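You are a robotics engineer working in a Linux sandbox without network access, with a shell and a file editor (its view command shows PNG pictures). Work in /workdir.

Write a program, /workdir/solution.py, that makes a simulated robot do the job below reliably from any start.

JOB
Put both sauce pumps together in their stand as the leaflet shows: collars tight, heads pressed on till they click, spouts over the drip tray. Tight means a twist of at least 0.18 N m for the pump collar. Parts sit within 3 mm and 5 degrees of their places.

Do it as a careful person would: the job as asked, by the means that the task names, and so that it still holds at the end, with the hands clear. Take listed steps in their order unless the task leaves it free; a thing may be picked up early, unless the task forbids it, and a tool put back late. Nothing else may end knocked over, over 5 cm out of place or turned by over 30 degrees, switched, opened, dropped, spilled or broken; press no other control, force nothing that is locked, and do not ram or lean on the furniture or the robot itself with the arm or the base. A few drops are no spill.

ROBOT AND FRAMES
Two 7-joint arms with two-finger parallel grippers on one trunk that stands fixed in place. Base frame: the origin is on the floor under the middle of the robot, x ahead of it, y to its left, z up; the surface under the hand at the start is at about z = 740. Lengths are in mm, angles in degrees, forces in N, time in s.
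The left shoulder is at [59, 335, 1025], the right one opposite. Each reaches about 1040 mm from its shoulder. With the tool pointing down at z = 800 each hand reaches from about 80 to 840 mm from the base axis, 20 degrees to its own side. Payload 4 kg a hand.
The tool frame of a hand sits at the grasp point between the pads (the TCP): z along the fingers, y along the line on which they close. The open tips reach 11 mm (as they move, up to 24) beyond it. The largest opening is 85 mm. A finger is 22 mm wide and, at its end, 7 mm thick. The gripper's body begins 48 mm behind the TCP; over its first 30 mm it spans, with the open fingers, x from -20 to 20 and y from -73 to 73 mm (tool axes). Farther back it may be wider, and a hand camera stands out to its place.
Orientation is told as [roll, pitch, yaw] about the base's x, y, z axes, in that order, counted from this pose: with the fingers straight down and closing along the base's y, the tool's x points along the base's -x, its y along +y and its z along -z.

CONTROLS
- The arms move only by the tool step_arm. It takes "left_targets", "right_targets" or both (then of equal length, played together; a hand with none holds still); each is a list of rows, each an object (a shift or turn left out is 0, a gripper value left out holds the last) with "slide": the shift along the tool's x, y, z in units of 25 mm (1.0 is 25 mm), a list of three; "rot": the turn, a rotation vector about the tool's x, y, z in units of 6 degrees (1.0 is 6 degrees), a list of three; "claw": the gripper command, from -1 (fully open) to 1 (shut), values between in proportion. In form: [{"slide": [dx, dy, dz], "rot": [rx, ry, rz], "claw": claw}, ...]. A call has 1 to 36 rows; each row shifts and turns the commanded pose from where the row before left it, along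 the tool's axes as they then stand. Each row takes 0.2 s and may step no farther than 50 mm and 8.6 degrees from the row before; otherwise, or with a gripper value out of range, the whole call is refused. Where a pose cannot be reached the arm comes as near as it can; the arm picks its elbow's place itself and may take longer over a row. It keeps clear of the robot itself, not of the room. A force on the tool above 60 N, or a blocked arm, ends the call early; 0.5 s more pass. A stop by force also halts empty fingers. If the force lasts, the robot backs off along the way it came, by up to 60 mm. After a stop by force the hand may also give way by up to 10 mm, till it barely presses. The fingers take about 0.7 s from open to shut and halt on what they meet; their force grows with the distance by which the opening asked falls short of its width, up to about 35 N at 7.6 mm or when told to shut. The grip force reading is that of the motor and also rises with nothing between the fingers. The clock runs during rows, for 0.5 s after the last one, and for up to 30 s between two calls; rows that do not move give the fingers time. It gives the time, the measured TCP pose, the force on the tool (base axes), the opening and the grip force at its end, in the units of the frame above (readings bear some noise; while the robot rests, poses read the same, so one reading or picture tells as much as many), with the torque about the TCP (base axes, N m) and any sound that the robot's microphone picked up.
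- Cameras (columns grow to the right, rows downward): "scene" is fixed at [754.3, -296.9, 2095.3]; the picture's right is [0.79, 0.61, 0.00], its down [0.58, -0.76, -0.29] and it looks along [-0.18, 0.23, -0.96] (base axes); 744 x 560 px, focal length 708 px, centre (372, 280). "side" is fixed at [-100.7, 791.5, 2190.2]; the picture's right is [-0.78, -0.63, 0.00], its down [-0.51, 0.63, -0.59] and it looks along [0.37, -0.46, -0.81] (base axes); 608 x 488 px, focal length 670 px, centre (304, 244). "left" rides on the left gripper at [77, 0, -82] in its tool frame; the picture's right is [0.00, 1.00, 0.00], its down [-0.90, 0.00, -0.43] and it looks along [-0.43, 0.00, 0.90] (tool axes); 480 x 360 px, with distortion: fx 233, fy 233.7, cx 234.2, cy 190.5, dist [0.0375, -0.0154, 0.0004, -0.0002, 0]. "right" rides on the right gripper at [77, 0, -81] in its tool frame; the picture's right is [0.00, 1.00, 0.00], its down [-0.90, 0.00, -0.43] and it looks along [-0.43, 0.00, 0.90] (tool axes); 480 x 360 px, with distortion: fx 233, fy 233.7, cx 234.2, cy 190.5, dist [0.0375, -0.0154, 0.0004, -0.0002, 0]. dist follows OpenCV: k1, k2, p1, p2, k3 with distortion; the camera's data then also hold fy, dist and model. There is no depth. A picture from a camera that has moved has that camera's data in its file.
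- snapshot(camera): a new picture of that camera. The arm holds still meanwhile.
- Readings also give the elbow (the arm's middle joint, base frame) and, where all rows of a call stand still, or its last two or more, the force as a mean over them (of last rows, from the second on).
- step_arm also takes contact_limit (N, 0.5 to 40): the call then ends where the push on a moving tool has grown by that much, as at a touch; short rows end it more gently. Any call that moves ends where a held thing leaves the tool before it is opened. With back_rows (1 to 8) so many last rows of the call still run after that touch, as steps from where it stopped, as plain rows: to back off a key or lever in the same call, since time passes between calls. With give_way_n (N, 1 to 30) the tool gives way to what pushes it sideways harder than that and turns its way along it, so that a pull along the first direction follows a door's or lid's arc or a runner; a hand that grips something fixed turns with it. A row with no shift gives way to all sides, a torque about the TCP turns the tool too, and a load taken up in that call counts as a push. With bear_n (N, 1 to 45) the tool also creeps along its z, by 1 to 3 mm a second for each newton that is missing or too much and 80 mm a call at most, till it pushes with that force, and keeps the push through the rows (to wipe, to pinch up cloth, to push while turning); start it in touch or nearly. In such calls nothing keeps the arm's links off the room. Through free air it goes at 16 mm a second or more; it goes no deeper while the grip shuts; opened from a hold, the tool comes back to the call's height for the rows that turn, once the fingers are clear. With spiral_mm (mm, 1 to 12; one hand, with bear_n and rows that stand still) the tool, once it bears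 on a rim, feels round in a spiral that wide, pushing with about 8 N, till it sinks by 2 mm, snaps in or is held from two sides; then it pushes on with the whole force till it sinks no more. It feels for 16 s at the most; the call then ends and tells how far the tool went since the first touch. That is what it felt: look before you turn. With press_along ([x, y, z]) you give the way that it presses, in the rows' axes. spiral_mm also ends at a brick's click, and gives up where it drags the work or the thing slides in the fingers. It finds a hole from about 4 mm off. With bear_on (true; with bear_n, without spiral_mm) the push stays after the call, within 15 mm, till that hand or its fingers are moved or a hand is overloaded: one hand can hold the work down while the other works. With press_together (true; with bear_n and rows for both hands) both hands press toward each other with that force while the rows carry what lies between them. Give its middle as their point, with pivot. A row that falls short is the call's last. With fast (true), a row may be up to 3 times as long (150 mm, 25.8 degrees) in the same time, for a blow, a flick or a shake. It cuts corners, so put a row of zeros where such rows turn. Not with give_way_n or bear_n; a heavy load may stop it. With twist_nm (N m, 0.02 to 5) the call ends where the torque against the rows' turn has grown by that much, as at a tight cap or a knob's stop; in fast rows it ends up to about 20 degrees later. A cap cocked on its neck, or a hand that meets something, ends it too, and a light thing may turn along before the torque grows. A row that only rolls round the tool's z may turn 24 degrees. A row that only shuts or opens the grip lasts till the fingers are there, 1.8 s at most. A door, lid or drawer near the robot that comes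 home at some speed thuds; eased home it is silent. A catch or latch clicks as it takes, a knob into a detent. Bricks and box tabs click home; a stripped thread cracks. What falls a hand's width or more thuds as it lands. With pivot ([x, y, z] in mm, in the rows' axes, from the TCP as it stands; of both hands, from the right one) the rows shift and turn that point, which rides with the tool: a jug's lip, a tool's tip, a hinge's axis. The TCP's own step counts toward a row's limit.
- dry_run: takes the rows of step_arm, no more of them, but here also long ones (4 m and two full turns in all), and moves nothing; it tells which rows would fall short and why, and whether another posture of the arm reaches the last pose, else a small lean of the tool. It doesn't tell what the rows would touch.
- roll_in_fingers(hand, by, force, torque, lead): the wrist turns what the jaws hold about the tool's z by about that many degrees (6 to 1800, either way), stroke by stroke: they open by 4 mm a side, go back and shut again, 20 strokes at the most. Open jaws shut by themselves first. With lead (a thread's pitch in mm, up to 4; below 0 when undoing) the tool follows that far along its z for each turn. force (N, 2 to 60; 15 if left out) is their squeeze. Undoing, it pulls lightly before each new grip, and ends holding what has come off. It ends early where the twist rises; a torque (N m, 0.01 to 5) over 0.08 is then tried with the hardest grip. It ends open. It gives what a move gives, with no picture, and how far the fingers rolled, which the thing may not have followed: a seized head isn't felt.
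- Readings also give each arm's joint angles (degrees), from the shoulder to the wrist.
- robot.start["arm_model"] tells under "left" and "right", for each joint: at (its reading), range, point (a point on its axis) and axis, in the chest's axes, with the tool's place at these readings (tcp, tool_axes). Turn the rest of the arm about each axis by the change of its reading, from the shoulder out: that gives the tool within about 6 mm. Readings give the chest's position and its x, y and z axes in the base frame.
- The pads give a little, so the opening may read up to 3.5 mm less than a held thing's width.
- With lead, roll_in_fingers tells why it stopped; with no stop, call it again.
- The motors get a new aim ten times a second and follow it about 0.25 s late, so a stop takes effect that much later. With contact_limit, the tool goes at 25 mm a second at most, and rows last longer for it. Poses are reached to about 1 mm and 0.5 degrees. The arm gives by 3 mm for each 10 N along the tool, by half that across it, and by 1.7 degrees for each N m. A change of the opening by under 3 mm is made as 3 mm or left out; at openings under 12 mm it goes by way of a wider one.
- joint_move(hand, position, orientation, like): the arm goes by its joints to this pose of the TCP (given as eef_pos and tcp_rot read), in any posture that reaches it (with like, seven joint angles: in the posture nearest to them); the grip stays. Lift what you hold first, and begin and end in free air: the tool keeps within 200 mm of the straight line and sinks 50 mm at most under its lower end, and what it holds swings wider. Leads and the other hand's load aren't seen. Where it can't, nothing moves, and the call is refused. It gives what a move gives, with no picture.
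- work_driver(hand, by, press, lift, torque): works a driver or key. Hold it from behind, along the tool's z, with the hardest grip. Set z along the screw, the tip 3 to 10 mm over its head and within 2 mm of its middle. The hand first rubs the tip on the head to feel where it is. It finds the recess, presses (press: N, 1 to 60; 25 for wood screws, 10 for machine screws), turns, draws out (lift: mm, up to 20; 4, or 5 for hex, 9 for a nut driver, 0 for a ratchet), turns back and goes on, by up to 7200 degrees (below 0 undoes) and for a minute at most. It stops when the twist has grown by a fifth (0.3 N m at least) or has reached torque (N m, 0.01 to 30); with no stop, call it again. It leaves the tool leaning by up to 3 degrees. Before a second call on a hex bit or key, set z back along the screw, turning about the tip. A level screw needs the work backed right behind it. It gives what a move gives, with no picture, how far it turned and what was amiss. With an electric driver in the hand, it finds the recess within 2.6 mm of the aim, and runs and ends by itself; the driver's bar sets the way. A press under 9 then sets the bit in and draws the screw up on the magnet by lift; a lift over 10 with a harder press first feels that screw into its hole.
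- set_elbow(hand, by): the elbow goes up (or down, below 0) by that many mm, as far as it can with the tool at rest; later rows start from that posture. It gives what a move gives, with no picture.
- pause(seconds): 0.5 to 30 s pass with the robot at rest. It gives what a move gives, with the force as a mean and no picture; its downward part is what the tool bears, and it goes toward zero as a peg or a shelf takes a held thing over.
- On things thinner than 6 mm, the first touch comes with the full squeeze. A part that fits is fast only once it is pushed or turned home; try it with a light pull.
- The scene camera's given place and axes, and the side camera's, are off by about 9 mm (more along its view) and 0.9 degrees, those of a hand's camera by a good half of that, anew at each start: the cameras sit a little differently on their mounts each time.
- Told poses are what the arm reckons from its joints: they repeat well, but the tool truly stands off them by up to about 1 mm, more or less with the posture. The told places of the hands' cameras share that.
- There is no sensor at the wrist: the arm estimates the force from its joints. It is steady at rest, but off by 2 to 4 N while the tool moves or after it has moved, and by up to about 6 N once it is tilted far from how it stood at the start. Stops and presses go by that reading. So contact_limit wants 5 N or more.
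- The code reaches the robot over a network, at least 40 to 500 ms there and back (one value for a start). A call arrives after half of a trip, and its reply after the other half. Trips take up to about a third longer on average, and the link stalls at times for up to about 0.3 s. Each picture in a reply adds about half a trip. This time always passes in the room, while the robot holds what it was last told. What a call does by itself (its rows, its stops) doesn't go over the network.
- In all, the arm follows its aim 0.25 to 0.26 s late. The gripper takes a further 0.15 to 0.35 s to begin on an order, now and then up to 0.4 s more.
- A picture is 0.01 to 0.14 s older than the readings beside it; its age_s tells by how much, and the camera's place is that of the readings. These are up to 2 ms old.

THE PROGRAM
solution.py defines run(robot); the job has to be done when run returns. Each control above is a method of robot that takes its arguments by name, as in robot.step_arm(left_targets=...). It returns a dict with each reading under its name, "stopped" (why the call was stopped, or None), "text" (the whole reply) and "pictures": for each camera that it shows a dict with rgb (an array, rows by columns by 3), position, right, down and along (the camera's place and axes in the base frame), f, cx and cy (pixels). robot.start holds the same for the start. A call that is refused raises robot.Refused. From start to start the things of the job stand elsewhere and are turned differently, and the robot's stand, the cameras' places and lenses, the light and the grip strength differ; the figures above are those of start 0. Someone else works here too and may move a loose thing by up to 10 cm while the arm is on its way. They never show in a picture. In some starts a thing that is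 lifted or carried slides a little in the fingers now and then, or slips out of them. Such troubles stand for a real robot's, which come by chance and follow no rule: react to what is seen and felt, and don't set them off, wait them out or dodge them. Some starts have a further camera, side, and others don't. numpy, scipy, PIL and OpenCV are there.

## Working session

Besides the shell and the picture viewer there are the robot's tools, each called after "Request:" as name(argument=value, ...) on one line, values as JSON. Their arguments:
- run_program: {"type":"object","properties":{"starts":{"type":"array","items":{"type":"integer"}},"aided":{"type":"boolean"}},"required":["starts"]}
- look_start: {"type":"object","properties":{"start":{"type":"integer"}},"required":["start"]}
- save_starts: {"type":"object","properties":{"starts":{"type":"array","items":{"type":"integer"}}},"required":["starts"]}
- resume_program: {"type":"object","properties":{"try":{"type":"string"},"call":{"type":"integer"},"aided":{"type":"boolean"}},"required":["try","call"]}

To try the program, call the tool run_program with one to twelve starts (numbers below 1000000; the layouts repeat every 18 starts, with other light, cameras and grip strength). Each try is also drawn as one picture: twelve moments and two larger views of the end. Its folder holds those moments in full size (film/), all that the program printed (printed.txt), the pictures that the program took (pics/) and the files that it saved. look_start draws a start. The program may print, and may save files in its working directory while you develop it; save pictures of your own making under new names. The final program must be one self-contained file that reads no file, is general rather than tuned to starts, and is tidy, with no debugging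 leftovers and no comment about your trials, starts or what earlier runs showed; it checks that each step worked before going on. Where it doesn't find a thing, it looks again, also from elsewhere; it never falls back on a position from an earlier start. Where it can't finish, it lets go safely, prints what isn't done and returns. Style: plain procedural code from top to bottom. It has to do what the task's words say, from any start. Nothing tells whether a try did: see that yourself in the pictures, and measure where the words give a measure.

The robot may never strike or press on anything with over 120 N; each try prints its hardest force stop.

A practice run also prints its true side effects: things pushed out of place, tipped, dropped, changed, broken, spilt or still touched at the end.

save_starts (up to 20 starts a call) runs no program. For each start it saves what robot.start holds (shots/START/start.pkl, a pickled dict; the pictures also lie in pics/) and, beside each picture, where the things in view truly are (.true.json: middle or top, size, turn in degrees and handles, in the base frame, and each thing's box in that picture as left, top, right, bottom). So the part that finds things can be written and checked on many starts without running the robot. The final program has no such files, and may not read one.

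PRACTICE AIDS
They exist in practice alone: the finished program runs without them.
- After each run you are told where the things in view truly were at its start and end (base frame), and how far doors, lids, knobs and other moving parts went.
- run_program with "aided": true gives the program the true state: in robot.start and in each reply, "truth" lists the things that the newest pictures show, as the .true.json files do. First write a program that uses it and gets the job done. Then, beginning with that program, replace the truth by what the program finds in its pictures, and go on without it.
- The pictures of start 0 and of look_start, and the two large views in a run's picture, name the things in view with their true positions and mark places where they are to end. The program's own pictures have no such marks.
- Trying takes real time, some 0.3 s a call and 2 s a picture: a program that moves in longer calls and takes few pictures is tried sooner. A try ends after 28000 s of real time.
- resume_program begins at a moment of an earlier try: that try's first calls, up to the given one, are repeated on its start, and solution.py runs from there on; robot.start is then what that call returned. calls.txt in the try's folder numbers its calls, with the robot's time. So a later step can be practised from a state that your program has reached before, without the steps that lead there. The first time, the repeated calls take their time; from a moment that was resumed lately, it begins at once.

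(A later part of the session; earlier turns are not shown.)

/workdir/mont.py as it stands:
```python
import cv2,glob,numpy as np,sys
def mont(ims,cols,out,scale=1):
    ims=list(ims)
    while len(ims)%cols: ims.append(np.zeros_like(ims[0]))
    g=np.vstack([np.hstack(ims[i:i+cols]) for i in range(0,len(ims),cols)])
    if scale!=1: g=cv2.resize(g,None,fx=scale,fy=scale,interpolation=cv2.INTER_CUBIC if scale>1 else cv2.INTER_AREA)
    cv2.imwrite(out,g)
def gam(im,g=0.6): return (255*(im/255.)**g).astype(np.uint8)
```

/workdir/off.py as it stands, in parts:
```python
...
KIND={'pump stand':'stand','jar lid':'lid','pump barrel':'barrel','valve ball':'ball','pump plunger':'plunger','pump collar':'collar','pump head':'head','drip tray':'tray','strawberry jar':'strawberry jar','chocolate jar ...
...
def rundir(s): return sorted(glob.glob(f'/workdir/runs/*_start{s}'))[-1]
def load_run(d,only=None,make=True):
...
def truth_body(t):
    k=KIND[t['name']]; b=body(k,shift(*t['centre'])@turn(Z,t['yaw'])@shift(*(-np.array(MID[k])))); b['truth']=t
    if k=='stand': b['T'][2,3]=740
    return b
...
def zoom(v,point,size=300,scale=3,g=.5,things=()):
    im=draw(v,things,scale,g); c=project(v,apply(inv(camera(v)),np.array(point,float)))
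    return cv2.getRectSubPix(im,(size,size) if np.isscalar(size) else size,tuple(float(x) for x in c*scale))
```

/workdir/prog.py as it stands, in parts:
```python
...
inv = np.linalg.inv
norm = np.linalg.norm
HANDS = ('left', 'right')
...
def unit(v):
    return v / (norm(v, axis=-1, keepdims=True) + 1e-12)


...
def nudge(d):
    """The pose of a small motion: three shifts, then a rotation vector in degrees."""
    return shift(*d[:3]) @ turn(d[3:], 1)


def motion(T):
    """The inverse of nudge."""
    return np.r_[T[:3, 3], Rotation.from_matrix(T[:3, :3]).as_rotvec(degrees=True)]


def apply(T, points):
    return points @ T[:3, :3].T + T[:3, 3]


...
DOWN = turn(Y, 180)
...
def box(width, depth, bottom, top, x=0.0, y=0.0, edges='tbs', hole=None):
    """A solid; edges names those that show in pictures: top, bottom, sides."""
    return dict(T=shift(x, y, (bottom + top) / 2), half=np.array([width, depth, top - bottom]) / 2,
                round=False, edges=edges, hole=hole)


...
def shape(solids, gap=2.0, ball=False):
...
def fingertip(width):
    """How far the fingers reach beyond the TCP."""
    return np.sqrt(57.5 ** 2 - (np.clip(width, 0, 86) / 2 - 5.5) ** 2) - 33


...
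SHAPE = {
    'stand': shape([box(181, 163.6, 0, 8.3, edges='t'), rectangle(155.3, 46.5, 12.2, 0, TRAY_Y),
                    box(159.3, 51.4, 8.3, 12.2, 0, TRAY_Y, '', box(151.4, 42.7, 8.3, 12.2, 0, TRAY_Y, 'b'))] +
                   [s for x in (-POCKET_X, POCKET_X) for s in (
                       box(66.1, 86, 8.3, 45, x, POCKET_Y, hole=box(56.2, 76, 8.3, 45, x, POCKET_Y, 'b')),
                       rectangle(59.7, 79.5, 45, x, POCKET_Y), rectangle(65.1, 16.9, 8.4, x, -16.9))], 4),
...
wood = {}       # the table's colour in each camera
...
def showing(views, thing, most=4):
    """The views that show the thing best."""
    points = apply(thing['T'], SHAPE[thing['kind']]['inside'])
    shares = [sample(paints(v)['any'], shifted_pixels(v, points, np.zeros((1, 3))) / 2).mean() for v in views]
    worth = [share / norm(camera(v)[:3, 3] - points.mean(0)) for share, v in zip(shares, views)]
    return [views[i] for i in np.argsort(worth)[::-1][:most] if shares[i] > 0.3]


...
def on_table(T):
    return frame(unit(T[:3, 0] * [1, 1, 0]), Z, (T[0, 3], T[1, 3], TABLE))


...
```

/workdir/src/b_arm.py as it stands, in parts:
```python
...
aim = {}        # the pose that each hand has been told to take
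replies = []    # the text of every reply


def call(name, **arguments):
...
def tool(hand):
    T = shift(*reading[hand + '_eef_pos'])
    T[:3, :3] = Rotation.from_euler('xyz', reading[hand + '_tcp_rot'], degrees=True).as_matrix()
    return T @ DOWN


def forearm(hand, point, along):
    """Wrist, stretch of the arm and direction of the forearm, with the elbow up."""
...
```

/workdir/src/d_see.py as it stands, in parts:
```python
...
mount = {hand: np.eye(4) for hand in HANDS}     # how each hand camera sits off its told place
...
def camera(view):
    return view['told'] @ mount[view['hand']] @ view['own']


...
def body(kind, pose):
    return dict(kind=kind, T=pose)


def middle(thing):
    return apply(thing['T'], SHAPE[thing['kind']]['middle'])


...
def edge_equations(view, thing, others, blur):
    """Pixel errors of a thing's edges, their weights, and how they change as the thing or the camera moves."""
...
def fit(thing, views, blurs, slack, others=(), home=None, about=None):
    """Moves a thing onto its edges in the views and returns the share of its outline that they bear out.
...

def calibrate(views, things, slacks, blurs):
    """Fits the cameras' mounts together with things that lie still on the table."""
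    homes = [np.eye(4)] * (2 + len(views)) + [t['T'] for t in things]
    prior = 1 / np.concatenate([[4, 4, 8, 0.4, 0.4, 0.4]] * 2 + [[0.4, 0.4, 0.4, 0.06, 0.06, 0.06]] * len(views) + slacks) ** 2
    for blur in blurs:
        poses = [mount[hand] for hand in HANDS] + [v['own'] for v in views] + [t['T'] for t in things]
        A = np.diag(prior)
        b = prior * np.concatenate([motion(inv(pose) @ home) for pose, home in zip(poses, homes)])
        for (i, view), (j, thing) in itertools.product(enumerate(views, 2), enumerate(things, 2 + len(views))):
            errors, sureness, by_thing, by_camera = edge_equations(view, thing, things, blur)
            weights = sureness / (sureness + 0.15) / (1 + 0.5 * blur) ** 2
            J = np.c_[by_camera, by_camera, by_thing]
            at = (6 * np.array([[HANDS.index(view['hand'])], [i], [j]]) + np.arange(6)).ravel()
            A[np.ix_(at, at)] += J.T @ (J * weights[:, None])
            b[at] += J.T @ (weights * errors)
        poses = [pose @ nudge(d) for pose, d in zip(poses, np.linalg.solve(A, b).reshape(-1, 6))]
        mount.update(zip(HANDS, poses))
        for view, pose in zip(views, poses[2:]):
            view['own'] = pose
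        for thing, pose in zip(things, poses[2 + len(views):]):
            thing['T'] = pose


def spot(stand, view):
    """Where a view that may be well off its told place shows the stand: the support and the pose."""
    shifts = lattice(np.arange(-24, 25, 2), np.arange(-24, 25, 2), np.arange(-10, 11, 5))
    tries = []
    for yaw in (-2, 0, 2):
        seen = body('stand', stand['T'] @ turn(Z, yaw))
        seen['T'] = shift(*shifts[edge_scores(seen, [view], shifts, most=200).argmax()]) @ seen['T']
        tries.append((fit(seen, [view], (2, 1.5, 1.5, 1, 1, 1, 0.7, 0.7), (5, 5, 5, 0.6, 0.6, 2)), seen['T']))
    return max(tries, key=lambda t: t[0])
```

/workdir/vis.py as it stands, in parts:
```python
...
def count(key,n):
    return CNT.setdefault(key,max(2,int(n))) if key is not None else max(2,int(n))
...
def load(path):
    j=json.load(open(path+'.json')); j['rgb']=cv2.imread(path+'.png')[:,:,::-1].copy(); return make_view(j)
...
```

```bash
cd /workdir && cat src/g_job.py
```

```text
# ---------------------------------------------------------------- looking

NEEDED = ['left mat', 'right mat', 'strawberry jar', 'chocolate jar', 'tray'] + \
         [kind for kind in ('lid', 'head', 'collar', 'barrel', 'plunger', 'ball') for _ in range(2)]


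pumps = []      # for each pump, the parts that are in their places


class GiveUp(Exception):
    pass


def look(hand):
    if held.get('hand') == hand:
        held['part']['T'] = tool(hand) @ held['T']
    view = make_view(robot.snapshot(camera=hand)['pictures'][hand], hand, tool(hand), reading[hand + '_width'])
    if hand not in wood:
        balance_white(view)
    return view


def look_from(hand, T):
    travel(hand, raised(T, carried(hand)[1], travel_level()))
    return look(hand)


def forget(thing):
    things[:] = [t for t in things if t is not thing]


def find_stand(hand):
    for x, z in ((540, 1100), (440, 1100), (620, 1080)):
        view = look_from(hand, camera_over(x, 10 * SIDE[hand], z, 180, 20))
        tries = guesses('stand', (0, 0), paint_volume([view], 'pale', 10), 8)
        support, T = max([spot(body('stand', on_table(t['T'])), view) for t in tries] + [(0, None)], key=lambda s: s[0])
        if support > 0.5:
            ray = T[:3, 3] - camera(view)[:3, 3]
            return dict(body('stand', on_table(shift(*ray * (TABLE - T[2, 3]) / ray[2]) @ T)), placed=True)
    raise GiveUp('the stand was not found')


def calibrate_cameras():
    """Finds the stand and, on it, how the hand cameras sit on their mounts."""
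    take_turn('left')
    stand = find_stand('left')
    things.append(stand)
    views = []
    for hand in HANDS:
        take_turn(hand)
        s = SIDE[hand]
        views.append(look_from(hand, camera_over(540, 10 * s, 1100, 180, 20)))
        for roll, z in ((-110 * s, 930), (0, 900), (110 * s, 930)):
            views.append(look_from(hand, pose_with_roll(hand, np.r_[stand['T'][:2, 3], z], -Z, roll) @ shift(-20)))
    for view in views:
        view['support'], T = spot(stand, view)
        view['own'] = inv(camera(view)) @ stand['T'] @ inv(T) @ camera(view)
    views = [v for v in views if v['support'] > 0.45]
    if any(sum(v['hand'] == hand for v in views) < 2 for hand in HANDS):
        raise GiveUp('the stand was not seen well enough to set the cameras')
    calibrate(views, [stand], [[20, 20, 0.5, 0.2, 0.2, 5]], (1, 1, 1, 0.7, 0.7, 0.7))
    return stand


def survey(hand, again):
    """Pictures of this hand's side of the table; each time again from somewhat other places."""
    take_turn(hand)
    set_fingers(hand, 85)
    s = SIDE[hand]
    dx, dy = [(0, 0), (-45, -50), (35, -30)][again % 3]
    return [look_from(hand, camera_over(x + dx, (y + dy) * s, z, yaw, lean)) for x, y, z, yaw, lean in (
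        (520, 30, 1080, 180, 20), (600, 170, 1040, 180, 25), (600, 320, 1040, 180, 25), (580, 300, 1040, -90 * s, 22),
        (420, 300, 1040, -90 * s, 22), (340, 250, 1040, 180, 10), (430, 160, 1040, 180, 18))]


def map_room(views):
    """Notes the wall at the table's right edge and what else stands on the table."""
    near, right, left = table_edges(views)
    top = np.zeros_like(paint_volume(views[:1], 'any', 1)[0], np.uint8)
    top[near + 3:, right + 3:left - 2] = 1
    clutter = clutter_map(views, things)
    room['near'], room['wall'] = CORNER[0] + CELL * near, CORNER[1] + CELL * right - 6
    room['open'] = cv2.dilate(top, disc(15)) * (1 - clutter * top)
    inward = CELL * cv2.distanceTransform(clutter * top, cv2.DIST_L2, 3)[::2, ::2]
    room['clutter'] = np.array([CORNER + [2 * CELL * i, 2 * CELL * j, z] for i, j in np.argwhere((inward > 0) & (inward < 90))
                                for z in 30 + 4 * inward[i, j] - np.array([0, 15, 30])]).reshape(-1, 3)


def refit(thing, views, slack=(2, 2, 1, 1.5, 1.5, 2), reach=5, but=None):
    """Fits a thing near where it is thought to be; False if the views show that place without it."""
    views = showing(views, thing)
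    near = [t for t in things if t is not thing and t is not but and norm(middle(t) - middle(thing)) < 260]
    seen = sum(len(visible_edges(v, thing, near)[0]) for v in views)
    if seen < 12 or seen < 0.3 * sum(len(visible_edges(v, thing)[0]) for v in views) and not thing.get('placed'):
        return None
    shifts = lattice(np.linspace(-reach, reach, 11), np.linspace(-reach, reach, 11), [0])
    scores = edge_scores(thing, views, shifts, near) - 0.05 * norm(shifts, axis=1) / reach
    found = body(thing['kind'], shift(*shifts[scores.argmax()]) @ thing['T'])
    support = fit(found, views, (1.5, 1.5, 1, 1, 0.7, 0.7), slack, near, thing['T'])
    thing['score'] = support + 0.3 * colour_match(found, views)
    if thing['score'] > 0.45:
        thing['T'] = found['T']
    return thing['score'] > 0.45


def missing():
    kinds = list(NEEDED)
    for thing in things[1:]:
        kinds.remove(thing['kind'])
    return kinds


def take_stock(hand):
    """Looks over the table, this hand's side first, till every part is found."""
    first = len(things) == 1
    for again in range(3):
        views = []
        for side in (hand, OTHER[hand]):
            views += survey(side, again)
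            if first and side == hand:
                continue
            if first and not again:
                map_room(views)
            for thing in things[:]:
                if not thing.get('placed') and thing['kind'] not in FLAT and refit(thing, views) is False:
                    forget(thing)
            volumes = {}
            for kind in missing():
                paint = KINDS[kind][0]
                if paint not in volumes:
                    volumes[paint] = paint_volume(views, paint) * room['open']
                found = search(kind, volumes[paint], views, things, 0.15 if first else 0.03)
                if found['score'] > 0.6 - 0.03 * again:
                    things.append(found)
            if first and not again:
                map_room(views)
            if not missing():
                return


# ---------------------------------------------------------------- handling

# For each kind: what it goes into, the mouth of that, how far under the mouth its foot ends up,
# and how far over that place it is let go.
SEATS = {
    'strawberry jar': ('stand', (-POCKET_X, POCKET_Y, 45), 36.7, 0),
    'chocolate jar': ('stand', (POCKET_X, POCKET_Y, 45), 36.7, 0),
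    'lid': ('jar', (0, 0, 78), 6, 0),
    'barrel': ('lid', (0, 0, 24), 85, 9),
    'ball': ('barrel', (0, 0, 93), 83, 90),
    'plunger': ('barrel', (0, 0, 93), 62, 0),
    'collar': ('plunger', (0, 0, 102), 60, 6),
    'head': ('plunger', (0, 0, 102), 11, 4.5),
    'tray': ('stand', (0, TRAY_Y, 12.2), 3.9, 0),
}


def seat(kind, pump):
    """The pose of a part in its place."""
    into, mouth, depth, _ = SEATS[kind]
    facing = pump['jar' if kind == 'lid' else 'stand']['T'][:3, 0]
    return frame(unit(facing * [1, 1, 0]), Z, apply(pump[into]['T'], np.array(mouth, float)) - depth * Z)


def let_go(hand, width):
    held.clear()
    set_fingers(hand, min(width + OPENING, 85))
    move(hand, aim[hand] @ shift(z=-STANDOFF))


def holding(hand, width):
    return abs(reading[hand + '_width'] - width) < 3.5


def pick(plan):
    """Takes a part; whatever has moved meanwhile is forgotten. Tells whether the part is in the hand."""
    hand, part, grip = plan['hand'], plan['part'], plan['grip']
    part['T'] = plan['start']['pose']
    take_turn(hand)
    set_fingers(hand, min(grip['width'] + OPENING, 85))
    travel(hand, plan['start']['empty'])
    views = []
    for nearer in (False, True):
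        if nearer:
            move(hand, part['T'] @ grip['T'] @ shift(z=-STANDOFF + 15))
        views.append(look(hand))
        near = [t for t in things if not t.get('placed') and t['kind'] not in FLAT and norm(middle(t) - middle(part)) < 130]
        gone = [t for t in near if refit(t if t is part else dict(t), views[-1:], but=t) is False]
        for thing in gone:
            forget(thing)
        if gone:
            return False
    refit(part, views, reach=1)
    target = part['T'] @ grip['T']
    move(hand, target @ shift(z=-30), target, contact_limit=7)
    if norm(tool(hand)[:3, 3] - target[:3, 3]) < 3:
        set_fingers(hand, 0)
        if holding(hand, grip['width']):
            held.update(hand=hand, part=part, T=inv(tool(hand)) @ part['T'])
            held['T'][1, 3] -= apply(held['T'], grip['point'])[1]
            return True
    let_go(hand, grip['width'])
    forget(part)
    return False


def fit_in_hand(view):
    """Measures how the part sits in the fingers; tells whether it is still there."""
    part, T = held['part'], view['tool']
    touch = T @ shift(z=12)
    shifts = lattice(np.arange(-8, 8.1), [0], np.arange(-8, 13))
    tries = []
    for tilt in (0, -4, 4, -8, 8, -14, 14, -22, 22) if part['kind'] != 'ball' else (0,):
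        turned_part = body(part['kind'], touch @ turn(Y, tilt) @ inv(touch) @ T @ held['T'])
        scores = edge_scores(turned_part, [view], shifts @ T[:3, :3].T, most=120) - 0.012 * norm(shifts, axis=1) - 0.004 * abs(tilt)
        tries.append((scores.max(), shift(*T[:3, :3] @ shifts[scores.argmax()]) @ turned_part['T']))
    found = body(part['kind'], max(tries, key=lambda t: t[0])[1])
    part['score'] = fit(found, [view], (2, 2, 1.5, 1.5, 1, 1, 1), (1, 0.3, 0.6, 0.5, 2, 1.5), about=touch)
    if part['score'] > 0.25:
        part['T'], held['T'] = found['T'], inv(T) @ found['T']
    return part['score'] > 0.25


def carry(plan):
    hand, width = plan['hand'], plan['grip']['width']
    move(hand, shift(z=30) @ aim[hand], step=15)
    if holding(hand, width):
        travel(hand, plan['end']['loaded'])
    return holding(hand, width)


def put_down(plan):
    hand = plan['hand']
    fit_in_hand(look(hand))
    T = plan['end']['pose'] @ inv(held['T'])
    move(hand, shift(z=20) @ T)
    move(hand, shift(z=-1) @ T, contact_limit=6)
    plan['part']['T'] = plan['end']['pose']


def insert(plan, pump):
    """Sets the part in the hand into its place; tells whether it got there."""
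    hand, part, width = plan['hand'], plan['part'], plan['grip']['width']
    kind = part['kind']
    into, _, depth, early = SEATS[kind]

    def tool_at(height):
        return shift(z=height) @ seat(kind, pump) @ plan['end']['symmetry'] @ inv(held['T'])

    over = max(depth + 7, early + 5)
    views = []
    for attempt in range(5):
        if not holding(hand, width):
            return False
        if not attempt:
            views.append(look(hand))
            fit_in_hand(views[-1])
            refit(pump[into], views, (1.5, 1.5, 0.5, 0.5, 0.5, 1))
            if kind == 'tray':
                move(hand, shift(*-45 * seat(kind, pump)[:3, 1]) @ tool_at(over + 6))
            else:
                move(hand, raised(tool_at(0), carried(hand)[1], travel_level()))
        move(hand, tool_at(over))
        views.append(look(hand))
        if not holding(hand, width):
            return False
        fit_in_hand(views[-1])
        way = [tool_at(over - 2), tool_at(early - 2 * (kind not in ('ball', 'barrel')))]
        if kind == 'collar':
            aside = shift(*(apply(pump['lid']['T'], 24 * Z) - seat(kind, pump)[:3, 3]) * [1, 1, 0])
            way = [way[0], tool_at(24), aside @ tool_at(20), aside @ way[1]]
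        move(hand, *way, step=10, contact_limit=6)
        short = tool(hand)[2, 3] - tool_at(early)[2, 3]
        if short > 2.2 and attempt and holding(hand, width):
            call('step_arm', **{hand + '_targets': [{}] * 4}, bear_n=10, spiral_mm=4, press_along=(-tool(hand)[2, :3]).tolist())
            aim[hand] = tool(hand)
            short = tool(hand)[2, 3] - tool_at(early)[2, 3]
        if short < 2.2 and holding(hand, width):
            return True
    return False


def tighten(collar, pump):
    """Screws a collar down and tries it; tells whether it is tight."""
    axis = apply(pump['lid']['T'], 24 * Z)
    point = np.r_[axis[:2], collar['T'][2, 3] + 8 + fingertip(42)]
    choices = [(strain(hand, T) + norm(T - aim[hand]) / 100 + 2 * norm(T[:3, :3] - aim[hand][:3, :3]), hand, T) for hand in HANDS
               for T in (pose_with_roll(hand, point, -Z, roll) for roll in range(-60, 61, 15))]
    _, hand, T = min(choices, key=lambda c: c[0])
    take_turn(hand)
    set_fingers(hand, 42 + OPENING)
    travel(hand, shift(z=35) @ T)
    move(hand, T, contact_limit=7)
    for _ in range(3):
        call('roll_in_fingers', hand=hand, by=900, force=15, torque=0.3, lead=3)
        aim[hand] = tool(hand)
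        if 'rose' in reading['text']:
            break
    set_fingers(hand, 0)
    slack = reading[hand + '_torque'][2]
    for _ in range(4):
        call('step_arm', **{hand + '_targets': [{'rot': [0, 0, 0.25]}] * 2 + [{}]})
        twist = reading[hand + '_torque'][2] - slack
        if twist > 0.33:
            break
    aim[hand] = tool(hand)
    let_go(hand, 42)
    return hand, twist > 0.33


def press_home(hand, since):
    """Presses the head in the hand on till it clicks."""
    for force in (18, 24, 30):
        if any('snap' in text or 'click' in text for text in replies[since:]):
            break
        call('step_arm', **{hand + '_targets': [{}] * 8}, bear_n=force, press_along=(-tool(hand)[2, :3]).tolist())
        aim[hand] = tool(hand)
    return any('snap' in text or 'click' in text for text in replies[since:])


def ball_inside(hand, pump):
    """Looks down a barrel for the ball's colour."""
    T = pose_with_roll(hand, aim[hand][:3, 3], -Z, wrist_roll(hand, aim[hand]))
    eye = apply(T, np.array([77, 0, -82]) + mount[hand][[1, 0, 2], 3] * [-0.9, 1, 0])
    view = look_from(hand, shift(*(pump['barrel']['T'][:2, 3] - eye[:2])) @ T)
    ball = body('ball', seat('ball', pump))
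    return paint_share([view], 'blue', apply(ball['T'], SHAPE['ball']['inside']), np.zeros((1, 3))).mean()


def install(kind, pump):
    """Brings a part of this kind to its place in a pump, trying again till a picture shows it there."""
    hand = 'left'
    for attempt in range(7):
        if missing():
            take_stock(hand)
        goal = shift(z=SEATS[kind][3]) @ seat(kind, pump)
        parts = [t for t in things if t['kind'] == kind and not t.get('placed')]
        plan = make_plan(parts, goal) if parts else None
        if plan is None:
            raise GiveUp('no way was found to bring the %s to its place' % kind)
        hand, part, since = plan['hand'], plan['part'], len(replies)
        if not pick(plan):
            continue
        done = carry(plan)
        if done and plan.get('detour'):
            put_down(plan)
            let_go(hand, plan['grip']['width'])
            continue
        done = done and insert(plan, pump)
        if done and kind == 'head':
            done = press_home(hand, since)
        part['T'] = tool(hand) @ held['T']
        let_go(hand, plan['grip']['width'])
        if done and kind == 'collar':
            hand, done = tighten(part, pump)
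        if done:
            part['T'] = seat(kind, pump)
            done = ball_inside(hand, pump) > -1 if kind == 'ball' else refit(part, [look(hand)], (2, 2, 1.5, 1.5, 1.5, 2))
            off = motion(inv(seat(kind, pump)) @ part['T'])
            done = done and norm(off[:3]) < 4
        if done:
            part['placed'] = True
            pump[kind.split()[-1]] = part
            return
        forget(part)
    raise GiveUp('the %s would not go into its place' % kind)


def prepare():
    for hand in HANDS:
        keep_elbow_up(hand)
    stand = calibrate_cameras()
    take_stock('right')
    pumps.extend([dict(stand=stand), dict(stand=stand)])


def assemble():
    for kind, pump in zip(('strawberry jar', 'chocolate jar'), pumps):
        install(kind, pump)
    farther_first = sorted(pumps, key=lambda pump: -pump['jar']['T'][0, 3])
    for kind in ('lid', 'barrel', 'ball', 'plunger', 'collar', 'head'):
        for pump in farther_first:
            install(kind, pump)
    install('tray', pumps[0])


def run(the_robot):
    global robot
    robot = the_robot
    reading.update(robot.start)
    aim.update({hand: tool(hand) for hand in HANDS})
    try:
        prepare()
        assemble()
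        print('Both pumps are put together.')
    except GiveUp as reason:
        print('Not done:', reason)
    for hand in HANDS:
        park(hand)
```

```bash
cd /workdir && cat dev.py build.sh tv.sh off.py t19.py
```

```text
# ======== development wrapper
import pickle, time as _time, os as _os, json as _json, traceback as _tb
np.set_printoptions(suppress=True, linewidth=200, precision=1)
_run = run
LOG = []
_TR = open('trace.txt', 'w')
_S = dict(depth=0, pics=0, truth=[], base=0, resumed=False)
_KIND = {'pump stand':'stand','jar lid':'lid','pump barrel':'barrel','valve ball':'ball','pump plunger':'plunger','pump collar':'collar','pump head':'head','drip tray':'tray','strawberry jar':'strawberry jar','chocolate jar':'chocolate jar'}
_MID = {'stand':(0,0,22.5),'lid':(0,0,12),'barrel':(0,0,46.5),'ball':(0,0,0),'plunger':(0,0,51),'collar':(0,0,13.3),'head':(0,-36,13.3),'tray':(0,0,9.5),'strawberry jar':(0,0,39),'chocolate jar':(0,0,39)}
def _n(): return len(LOG) - 1 + _S['base']
def tr(*a, out=False):
    s = '%4d p%-3d %6.1f ' % (_n(), _S['pics'], reading.get('time', 0)) + '  ' * _S['depth'] + ' '.join(str(x) for x in a)
    _TR.write(s + '\n'); _TR.flush()
    if out: print(s)
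def _d(t):
    if t is None or 'T' not in t: return str(t)
    k = t['kind']; c = apply(t['T'], np.array(_MID.get(k, (0, 0, 0)), float))
    yaw = np.degrees(np.arctan2(t['T'][1, 0], t['T'][0, 0]))
    s = '%s %s yaw %.0f tilt %.1f sc %.2f' % (k, c, yaw, angle(t['T'][:3, 2], Z), t.get('score', 0))
    c2 = [q for q in _S['truth'] if _KIND.get(q['name']) == k]
    if c2:
        q = min(c2, key=lambda q: norm(np.array(q['centre']) - c))
        s += ' | err %s tyaw %s ttilt %s' % (c - q['centre'], q.get('yaw'), q.get('tilt'))
    return s
def _wrap(rb):
    class W:
        start = rb.start
        Refused = rb.Refused
        def __getattr__(self, name):
            def f(**kw):
                r = getattr(rb, name)(**kw)
                LOG.append((name, kw, {k: ({c: {a: b for a, b in p.items() if a != 'rgb'} for c, p in v.items()} if k == 'pictures' else v) for k, v in r.items()}))
                if name == 'snapshot':
                    _S['pics'] += 1
                    _S['truth'] = r.get('truth', [])
                txt = r.get('text', '')
                heard = [l for l in txt.split('\n') if 'heard' in l]
                if r.get('stopped') or heard or name in ('roll_in_fingers', 'set_elbow') or 'bear_n' in kw:
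                    h = kw.get('hand') or ('left' if 'left_targets' in kw else 'right')
                    tr('!', name, h, {k: v for k, v in kw.items() if 'targets' not in k and k not in ('hand', 'press_along')}, str(r.get('stopped'))[:90], heard, r.get(h + '_eef_pos'), 'F', r.get(h + '_contact_force'), 'w', r.get(h + '_width'))
                return r
            return f
    return W()
def _trace(name, before=None, after=None):
    g = globals(); f = g[name]
    def w(*a, **k):
        if before: tr('>', name, before(*a, **k))
        _S['depth'] += 1; c = _time.process_time()
        try: r = f(*a, **k)
        finally: _S['depth'] -= 1
        if after: tr('<', name, after(r, *a, **k), '' if _time.process_time() - c < 2 else 'cpu %.0f' % (_time.process_time() - c))
        return r
    g[name] = w
def _plan(p):
    if not p: return 'NONE'
    return '%s price %.1f tilt %.0f w %.0f %s at %s' % (p['hand'], p['price'], angle(p['grip']['T'][:3, 2], -Z), p['grip']['width'], 'DETOUR' if p.get('detour') else '', middle(p['part']))
def _fih(view):
    _S['h0'] = held['T'].copy(); return ''
_trace('refit', None, lambda r, t, *a, **k: '%s %s' % (r, _d(t)))
_trace('search', None, lambda r, *a: _d(r))
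_trace('make_plan', None, lambda r, *a: _plan(r))
_f0 = fit_in_hand
def fit_in_hand(*a, **k):
    h0 = held['T'].copy(); r = _f0(*a, **k); c = SHAPE[held['part']['kind']]['middle']
    tr('in hand', r, 'moved(tool)', apply(held['T'], c) - apply(h0, c), motion(held['T'] @ inv(h0))[3:], 'w', reading[held['hand'] + '_width'], _d(held['part']))
    return r
for _name in ('pick', 'carry', 'insert', 'tighten', 'press_home', 'put_down', 'ball_inside'):
    _trace(_name, lambda *a, **k: '', lambda r, *a, **k: str(r) + ' w %s %s' % (reading['left_width'], reading['right_width']))
_trace('take_stock', lambda *a: 'missing %s' % missing(), lambda r, *a: 'missing %s' % missing())
_trace('calibrate_cameras', None, lambda r: _d(r) + ' ' + str([motion(mount[h]) for h in HANDS]))
_STATE = ('things', 'room', 'mount', 'wood', 'aim', 'held', 'pumps')
_install = install
def install(kind, pump):
    if _S['resumed'] and kind.split()[-1] in pump: return
    pickle.dump({k: globals()[k] for k in _STATE}, open('state%d.pkl' % _n(), 'wb'))
    tr('== install', kind)
    n, t = _n(), reading['time']
    _install(kind, pump)
    _S['sum'] = _S.get('sum', '') + ' %s:%d' % (kind[:3], reading['time'] - t)
def run(rb):
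    global prepare
    t0 = _time.time()
    LOG.append(('start', {}, {k: v for k, v in rb.start.items() if k != 'pictures'}))
    if rb.start['time'] > 1 and _os.path.exists('/workdir/resume.json'):
        d, n = _json.load(open('/workdir/resume.json'))
        st = pickle.load(open('%s/state%d.pkl' % (d, n), 'rb'))
        _S['base'], _S['resumed'] = n, True
        def prepare():
            globals().update(st)
    try:
        _run(_wrap(rb))
    except Exception:
        tr(_tb.format_exc()); raise
    finally:
        pickle.dump(LOG, open('log.pkl', 'wb'))
        print(_S.get('sum', ''), '| real', round(_time.time() - t0), 'cpu', round(_time.process_time()), 'calls', len(LOG))
cd /workdir && cat src/*.py dev.py > solution.py && python -m py_compile solution.py && python -m pyflakes solution.py 2>/dev/null | head
# usage: tv.sh rundir [from] [to] : condensed trace
sed 's/stopped in row/row/; s/the force on the tool changed by as much as was asked; the */touch /; s/np.float64//g' $1/trace.txt | awk -v a=${2:-0} -v b=${3:-9999} '$1>=a && $1<=b || $1!~/^[0-9]/' | grep -v " > [a-z_]* $\|set_elbow" | cut -c1-210
# offline helpers: load program pieces and recorded runs
import glob,pickle,json,time,sys,os
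src=''.join(open(f).read()+'\n' for f in sorted(glob.glob('/workdir/src/*.py')))
open('/workdir/prog.py','w').write(src)
import prog as P
from prog import *
from mont import mont,gam
KIND={'pump stand':'stand','jar lid':'lid','pump barrel':'barrel','valve ball':'ball','pump plunger':'plunger','pump collar':'collar','pump head':'head','drip tray':'tray','strawberry jar':'strawberry jar','chocolate jar':'chocolate jar'}
MID={'stand':(0,0,22.5),'lid':(0,0,12),'barrel':(0,0,46.5),'ball':(0,0,0),'plunger':(0,0,51),'collar':(0,0,13.3),'head':(0,-36,13.3),'tray':(0,0,9.5),'strawberry jar':(0,0,39),'chocolate jar':(0,0,39)}
def rundir(s): return sorted(glob.glob(f'/workdir/runs/*_start{s}'))[-1]
def load_run(d,only=None,make=True):
    L=pickle.load(open(d+'/log.pkl','rb')); files=[f for f in sorted(glob.glob(d+'/pics/*.png')) if not os.path.basename(f).startswith('000')]
    views=[];i=0;truth={}
    for n,k,r in L:
        if n=='snapshot':
            f=files[i]; i+=1; h=k['camera']
            if h in HANDS and (only is None or only(i-1)):
                p=dict(r['pictures'][h]); p['rgb']=cv2.imread(f)[:,:,::-1].copy()
                v=make_view(p,h,P.tool(h),P.reading[h+'_width']); v['file']=f; v['truth']=r.get('truth'); views.append(v)
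        elif n!='dry_run': P.reading.update(r)
        for t in r.get('truth',[]):
            if t['name'] in KIND: truth[(t['name'],t['centre'][1]>0 and 'stand' not in t['name'])]=t
    return views,list(truth.values())
def truth_body(t):
    k=KIND[t['name']]; b=body(k,shift(*t['centre'])@turn(Z,t['yaw'])@shift(*(-np.array(MID[k])))); b['truth']=t
    if k=='stand': b['T'][2,3]=740
    return b
def draw(view,things,scale=2,g=.6,others=()):
    im=cv2.resize(gam(view['rgb'][:,:,::-1],g),None,fx=scale,fy=scale,interpolation=cv2.INTER_CUBIC)
    for t in things:
        _,uv,_=visible_edges(view,t,others)
        for u,v in (uv+.5)*scale-.5: cv2.circle(im,(int(u*8),int(v*8)),5,(0,255,0),-1,cv2.LINE_AA,3)
    return im
def crop(view,thing,size=240,scale=3,others=(),g=.6,things=None):
    im=draw(view,things or [thing],scale,g,others); c=project(view,apply(inv(camera(view))@thing['T'],SHAPE[thing['kind']]['inside'].mean(0)))
    return cv2.getRectSubPix(im,(size,size),tuple(float(x) for x in c*scale))
np.set_printoptions(suppress=True,linewidth=200,precision=2)
def pic(d,n):
    """view of the n-th picture (1-based, as pN in trace) with the mounts of that run"""
    st=pickle.load(open(sorted(glob.glob(d+'/state*.pkl'))[0],'rb')); mount.update(st['mount']); wood.update(st['wood'])
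    return load_run(d,lambda i:i==n-1)[0][0]
def zoom(v,point,size=300,scale=3,g=.5,things=()):
    im=draw(v,things,scale,g); c=project(v,apply(inv(camera(v)),np.array(point,float)))
    return cv2.getRectSubPix(im,(size,size) if np.isscalar(size) else size,tuple(float(x) for x in c*scale))
from off import *
for s in map(int,sys.argv[1:]):
    d=rundir(s); st=pickle.load(open(sorted(glob.glob(d+'/state*.pkl'))[0],'rb')); mount.update(st['mount']); wood.update(st['wood'])
    V,tr=load_run(d,lambda i:i<62)
    E={h:[] for h in HANDS}
    for v in V:
        B=[truth_body(t) for t in v['truth'] if t['name'] in KIND and t.get('tilt',0)==0 and t['foot_top_z'][0]<752 and KIND[t['name']] in('stand','collar','lid','head','ball')]
        for b in B:
            if b['kind']!='ball' and b['kind']!='stand': b['T'][2,3]=b['truth']['foot_top_z'][0]
            if not showing([v],b) or norm(camera(v)[:3,3]-middle(b))>330: continue
            c=dict(b); sup=fit(c,[v],(3,2,2,1.5,1,1,.7),(5,5,.2,.1,.1,1),B)
            if sup>.6:
                e=middle(c)-middle(b); E[v['hand']].append(np.r_[e[:2],v['tool'][:3,0][:2],v['tool'][:3,2][:2],v['tool'][:2,3]])
    for h in HANDS:
        a=np.array(E[h]); x=unit(a[:,2:4]); y=x[:,::-1]*[-1,1]
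        A=np.vstack([np.c_[np.ones(len(a)),0*a[:,0],x[:,0],y[:,0]],np.c_[0*a[:,0],np.ones(len(a)),x[:,1],y[:,1]]]); b=np.r_[a[:,0],a[:,1]]
        p=np.linalg.lstsq(A,b,rcond=None)[0]
        print(s,h,len(a),'rms',np.sqrt((b**2).mean()).round(2),'base',p[:2],'tool',p[2:],'rest',np.sqrt(((b-A@p)**2).mean()).round(2))
```

```bash
cd /workdir && python - <<'EOF'
import re
def sub(f, a, b, n=1):
    s=open(f).read(); assert s.count(a)>=1, (f,a); assert n!=1 or s.count(a)==1,(f,a,s.count(a)); open(f,'w').write(s.replace(a,b))
sub('src/b_arm.py', "replies = []    # the text of every reply\n", "replies = []    # the text of every reply\nbias = {hand: np.eye(4) for hand in HANDS}      # how each arm stands off its told poses\n")
sub('src/b_arm.py', "    return T @ DOWN\n\n\ndef forearm", "    return bias[hand] @ T @ DOWN\n\n\ndef forearm")
sub('src/d_see.py', "    return view['told'] @ mount[view['hand']] @ view['own']", "    return bias[view['hand']] @ view['told'] @ mount[view['hand']] @ view['own']")
s=open('src/d_see.py').read()
a=s.index('def calibrate('); b=s.index('def spot(')
s=s[:a]+'''def calibrate(views, stand):
    """Fits the stand together with the cameras' mounts, the arms' biases and each view's own small error."""
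    poses = [stand['T']] + [np.eye(4)] * 4 + [view['own'] for view in views]
    homes = [stand['T']] + [np.eye(4)] * (4 + len(views))
    slacks = [(20, 20, 0.5, 0.2, 0.2, 5)] + [(4, 4, 8, 0.4, 0.4, 0.4)] * 2 + [(2, 2, 0.2, 0.01, 0.01, 0.01)] * 2
    prior = 1 / np.ravel(slacks + [(0.4, 0.4, 0.4, 0.06, 0.06, 0.06)] * len(views)) ** 2
    for blur in (1, 1, 1, 0.7, 0.7, 0.7):
        A = np.diag(prior)
        b = prior * np.concatenate([motion(inv(pose) @ home) for pose, home in zip(poses, homes)])
        for i, view in enumerate(views, 5):
            errors, sureness, by_stand, by_camera = edge_equations(view, stand, (), blur)
            weights = sureness / (sureness + 0.15) / (1 + 0.5 * blur) ** 2
            J = np.c_[by_stand, by_camera, -by_stand[:, :3] @ stand['T'][:3, :3].T, 0 * by_stand[:, 3:], by_camera]
            side = HANDS.index(view['hand'])
            at = (6 * np.array([[0], [1 + side], [3 + side], [i]]) + np.arange(6)).ravel()
            A[np.ix_(at, at)] += J.T @ (J * weights[:, None])
            b[at] += J.T @ (weights * errors)
        poses = [pose @ nudge(d) for pose, d in zip(poses, np.linalg.solve(A, b).reshape(-1, 6))]
        stand['T'] = poses[0]
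        mount.update(zip(HANDS, poses[1:3]))
        bias.update(zip(HANDS, poses[3:5]))
        for view, pose in zip(views, poses[5:]):
            view['own'] = pose


'''+s[b:]
open('src/d_see.py','w').write(s)
sub('src/g_job.py', "    calibrate(views, [stand], [[20, 20, 0.5, 0.2, 0.2, 5]], (1, 1, 1, 0.7, 0.7, 0.7))\n", "    calibrate(views, stand)\n    stand['T'] = on_table(stand['T'])\n    aim.update({hand: bias[hand] @ aim[hand] for hand in HANDS})\n")
EOF
cat > t20.py <<'EOF'
from off import *
for s in map(int,sys.argv[1:]):
    d=rundir(s); st=pickle.load(open(sorted(glob.glob(d+'/state*.pkl'))[0],'rb')); wood.update(st['wood'])
    for h in HANDS: mount[h]=np.eye(4); bias[h]=np.eye(4)
    V,tr=load_run(d,lambda i:i<62)
    stand=body('stand',on_table(st['things'][0]['T'])); views=V[1:9]
    for view in views:
        view['support'], T = spot(stand, view)
        view['own'] = inv(camera(view)) @ stand['T'] @ inv(T) @ camera(view)
    calibrate(views,stand)
    print(s,'bias',[bias[h][:3,3] for h in HANDS],'own rms',np.sqrt(np.mean([motion(v['own'])**2 for v in views],0)),'stand',motion(inv(on_table(stand['T']))@stand['T'])[2:5])
    for v in views: v['own']=np.eye(4)
    for v in V: v['tool']=bias[v['hand']]@v['tool']
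    E={h:[] for h in HANDS}
    for v in V:
        B=[truth_body(t) for t in v['truth'] if t['name'] in KIND and t.get('tilt',0)==0 and t['foot_top_z'][0]<752 and KIND[t['name']] in('stand','collar','lid','head','ball')]
        for b in B:
            if b['kind']!='ball' and b['kind']!='stand': b['T'][2,3]=b['truth']['foot_top_z'][0]
            if not showing([v],b) or norm(camera(v)[:3,3]-middle(b))>330: continue
            c=dict(b); sup=fit(c,[v],(3,2,2,1.5,1,1,.7),(5,5,.2,.1,.1,1),B)
            if sup>.6:
                e=middle(c)-middle(b); E[v['hand']].append(np.r_[e[:2],v['tool'][:3,0][:2],v['tool'][:3,2][:2],v['tool'][:2,3]])
    for h in HANDS:
        a=np.array(E[h]); x=unit(a[:,2:4]); y=x[:,::-1]*[-1,1]
        A=np.vstack([np.c_[np.ones(len(a)),0*a[:,0],x[:,0],y[:,0]],np.c_[0*a[:,0],np.ones(len(a)),x[:,1],y[:,1]]]); b=np.r_[a[:,0],a[:,1]]
        p=np.linalg.lstsq(A,b,rcond=None)[0]
        print('  ',h,len(a),'rms',np.sqrt((b**2).mean()).round(2),'base',p[:2],'tool',p[2:],'rest',np.sqrt(((b-A@p)**2).mean()).round(2))
EOF
python t20.py 100 101 102 103 104 105 106 107 109
```

```text
100 bias [array([ 0.34,  1.31, -0.02]), array([-0.34, -1.3 ,  0.01])] own rms [0.08 0.1  0.13 0.02 0.01 0.01] stand [ 0.08  0.16 -0.11]
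   left 39 rms 0.6 base [0.22 0.3 ] tool [ 0.2 -0.2] rest 0.52
   right 44 rms 0.75 base [0.06 0.24] tool [-0.12 -0.14] rest 0.74
101 bias [array([ 0.28,  1.15, -0.03]), array([-0.27, -1.12, -0.02])] own rms [0.11 0.19 0.19 0.02 0.01 0.01] stand [ 0.3   0.17 -0.03]
   left 34 rms 0.7 base [0.48 0.73] tool [-0.1   0.09] rest 0.3
   right 32 rms 0.88 base [0.55 0.89] tool [0.08 0.05] rest 0.4
102 bias [array([ 1.42, -0.18, -0.04]), array([-1.39,  0.18, -0.03])] own rms [0.09 0.21 0.16 0.02 0.01 0.01] stand [0.41 0.13 0.04]
   left 25 rms 0.93 base [ 1.13 -0.49] tool [-0.27  0.13] rest 0.45
   right 50 rms 0.84 base [ 0.81 -0.6 ] tool [-0.24  0.12] rest 0.57
103 bias [array([ 1.07, -0.33, -0.01]), array([-1.07,  0.33,  0.01])] own rms [0.09 0.09 0.14 0.02 0.01 0.01] stand [ 0.02  0.02 -0.08]
   left 12 rms 0.55 base [0.39 0.39] tool [0.16 0.01] rest 0.32
   right 47 rms 0.57 base [0.43 0.33] tool [-0.06 -0.02] rest 0.45
104 bias [array([ 1.3 , -0.35, -0.  ]), array([-1.31,  0.35,  0.01])] own rms [0.14 0.14 0.41 0.02 0.02 0.  ] stand [-0.04  0.05 -0.11]
   left 35 rms 1.09 base [ 0.82 -0.48] tool [ 0.22 -0.32] rest 0.66
   right 46 rms 1.01 base [ 0.81 -0.43] tool [ 0.08 -0.69] rest 0.61
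105 bias [array([-0.83,  1.9 , -0.01]), array([ 0.83, -1.87, -0.01])] own rms [0.04 0.12 0.14 0.01 0.01 0.01] stand [0.14 0.07 0.11]
   left 38 rms 1.13 base [-0.32  1.61] tool [-0.05 -0.23] rest 0.41
   right 36 rms 1.47 base [-0.19  1.65] tool [0.22 0.16] rest 0.79
106 bias [array([ 0.6 ,  1.46, -0.02]), array([-0.59, -1.44, -0.02])] own rms [0.12 0.17 0.13 0.02 0.01 0.01] stand [ 0.26 -0.02  0.06]
   left 32 rms 1.01 base [0.5  0.84] tool [0.03 0.18] rest 0.65
   right 56 rms 0.7 base [0.21 0.8 ] tool [-0.  -0.1] rest 0.43
107 bias [array([ 0.35, -1.94, -0.03]), array([-0.35,  1.92, -0.02])] own rms [0.15 0.13 0.12 0.02 0.01 0.01] stand [ 0.27  0.09 -0.02]
   left 60 rms 0.93 base [-0.61 -0.23] tool [ 0.03 -0.19] rest 0.76
   right 52 rms 0.97 base [-0.4 -0.7] tool [-0.14  0.32] rest 0.82
109 bias [array([-1.56,  0.07, -0.01]), array([ 1.54, -0.05, -0.01])] own rms [0.03 0.12 0.19 0.02 0.01 0.01] stand [0.16 0.11 0.14]
   left 28 rms 0.76 base [-0.75  0.38] tool [-0.01 -0.24] rest 0.45
   right 57 rms 0.88 base [-0.95  0.5 ] tool [-0.13 -0.09] rest 0.37
```

```bash
cd /workdir && cat > t21.py <<'EOF'
from off import *
ims=[]
for s in map(int,sys.argv[1:]):
    d=rundir(s); st=pickle.load(open(sorted(glob.glob(d+'/state*.pkl'))[0],'rb')); wood.update(st['wood'])
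    for h in HANDS: mount[h]=np.eye(4); bias[h]=np.eye(4)
    V,tr=load_run(d,lambda i:i<9)
    stand=body('stand',on_table(st['things'][0]['T'])); views=V[1:9]
    for view in views:
        view['support'], T = spot(stand, view)
        view['own'] = inv(camera(view)) @ stand['T'] @ inv(T) @ camera(view)
    calibrate(views,stand)
    for v in views: v['own']=np.eye(4)
    for v in V: v['tool']=bias[v['hand']]@v['tool']
    tip=fingertip(85)
    SHAPE['pads']=shape([box(22,7,tip-7,tip,y=y) for y in (46,-46)],1)
    for h in HANDS:
        res=[]
        for v in views:
            if v['hand']!=h: continue
            v['fingers']=shape([box(1,1,-300,-299)],1000)
            b=body('pads',v['tool'].copy()); sup=fit(b,[v],(3,2,2,1.5,1,1,.7),(.1,3,3,.1,.1,.1))
            res.append(np.r_[motion(inv(v['tool'])@b['T'])[:3],sup])
        print(s,h,np.median(res,0),np.std(res,0)[1:3])
        if len(ims)<4:
            v=[v for v in views if v['hand']==h][0]; b=body('pads',v['tool'])
            ims.append(np.hstack([zoom(v,apply(v['tool'],np.array([0,y,tip])),300,4,.5,[b]) for y in (-46,46)]))
cv2.imwrite('v/a.png',np.vstack([np.hstack(ims[:2]),np.hstack(ims[2:])]))
EOF
rm -f v/a.png; python t21.py 100 101 102 103 104 105 106 107 109
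```

```text
100 left [0.39 0.14 0.04 0.18] [0.38 0.77]
100 right [ 0.36 -0.34 -0.15  0.16] [1.07 0.54]
101 left [0.25 0.07 1.05 0.12] [0.38 0.95]
101 right [ 0.08 -0.41  0.15  0.2 ] [0.98 0.51]
102 left [ 0.18  0.08 -0.28  0.17] [0.34 0.87]
102 right [-0.37  0.59 -0.22  0.17] [0.66 0.93]
103 left [0.32 0.02 0.63 0.14] [0.47 0.83]
103 right [-0.14  0.68 -0.46  0.2 ] [0.53 0.42]
104 left [ 0.13  0.51 -0.12  0.16] [0.73 1.32]
104 right [-0.43  0.78  0.39  0.22] [0.43 1.43]
105 left [0.39 0.23 0.15 0.15] [0.32 1.9 ]
105 right [ 0.38 -0.73 -0.63  0.18] [1.28 0.95]
106 left [ 0.45  0.21 -0.61  0.19] [0.62 0.73]
106 right [ 0.21 -0.68  1.69  0.16] [1.18 1.18]
107 left [ 0.02 -0.37 -0.64  0.21] [0.52 0.08]
107 right [-0.83  0.77  1.89  0.21] [0.92 1.55]
109 left [ 0.12 -0.52  0.24  0.2 ] [0.68 1.46]
109 right [-0.47 -0.67  0.96  0.14] [0.58 1.58]
```

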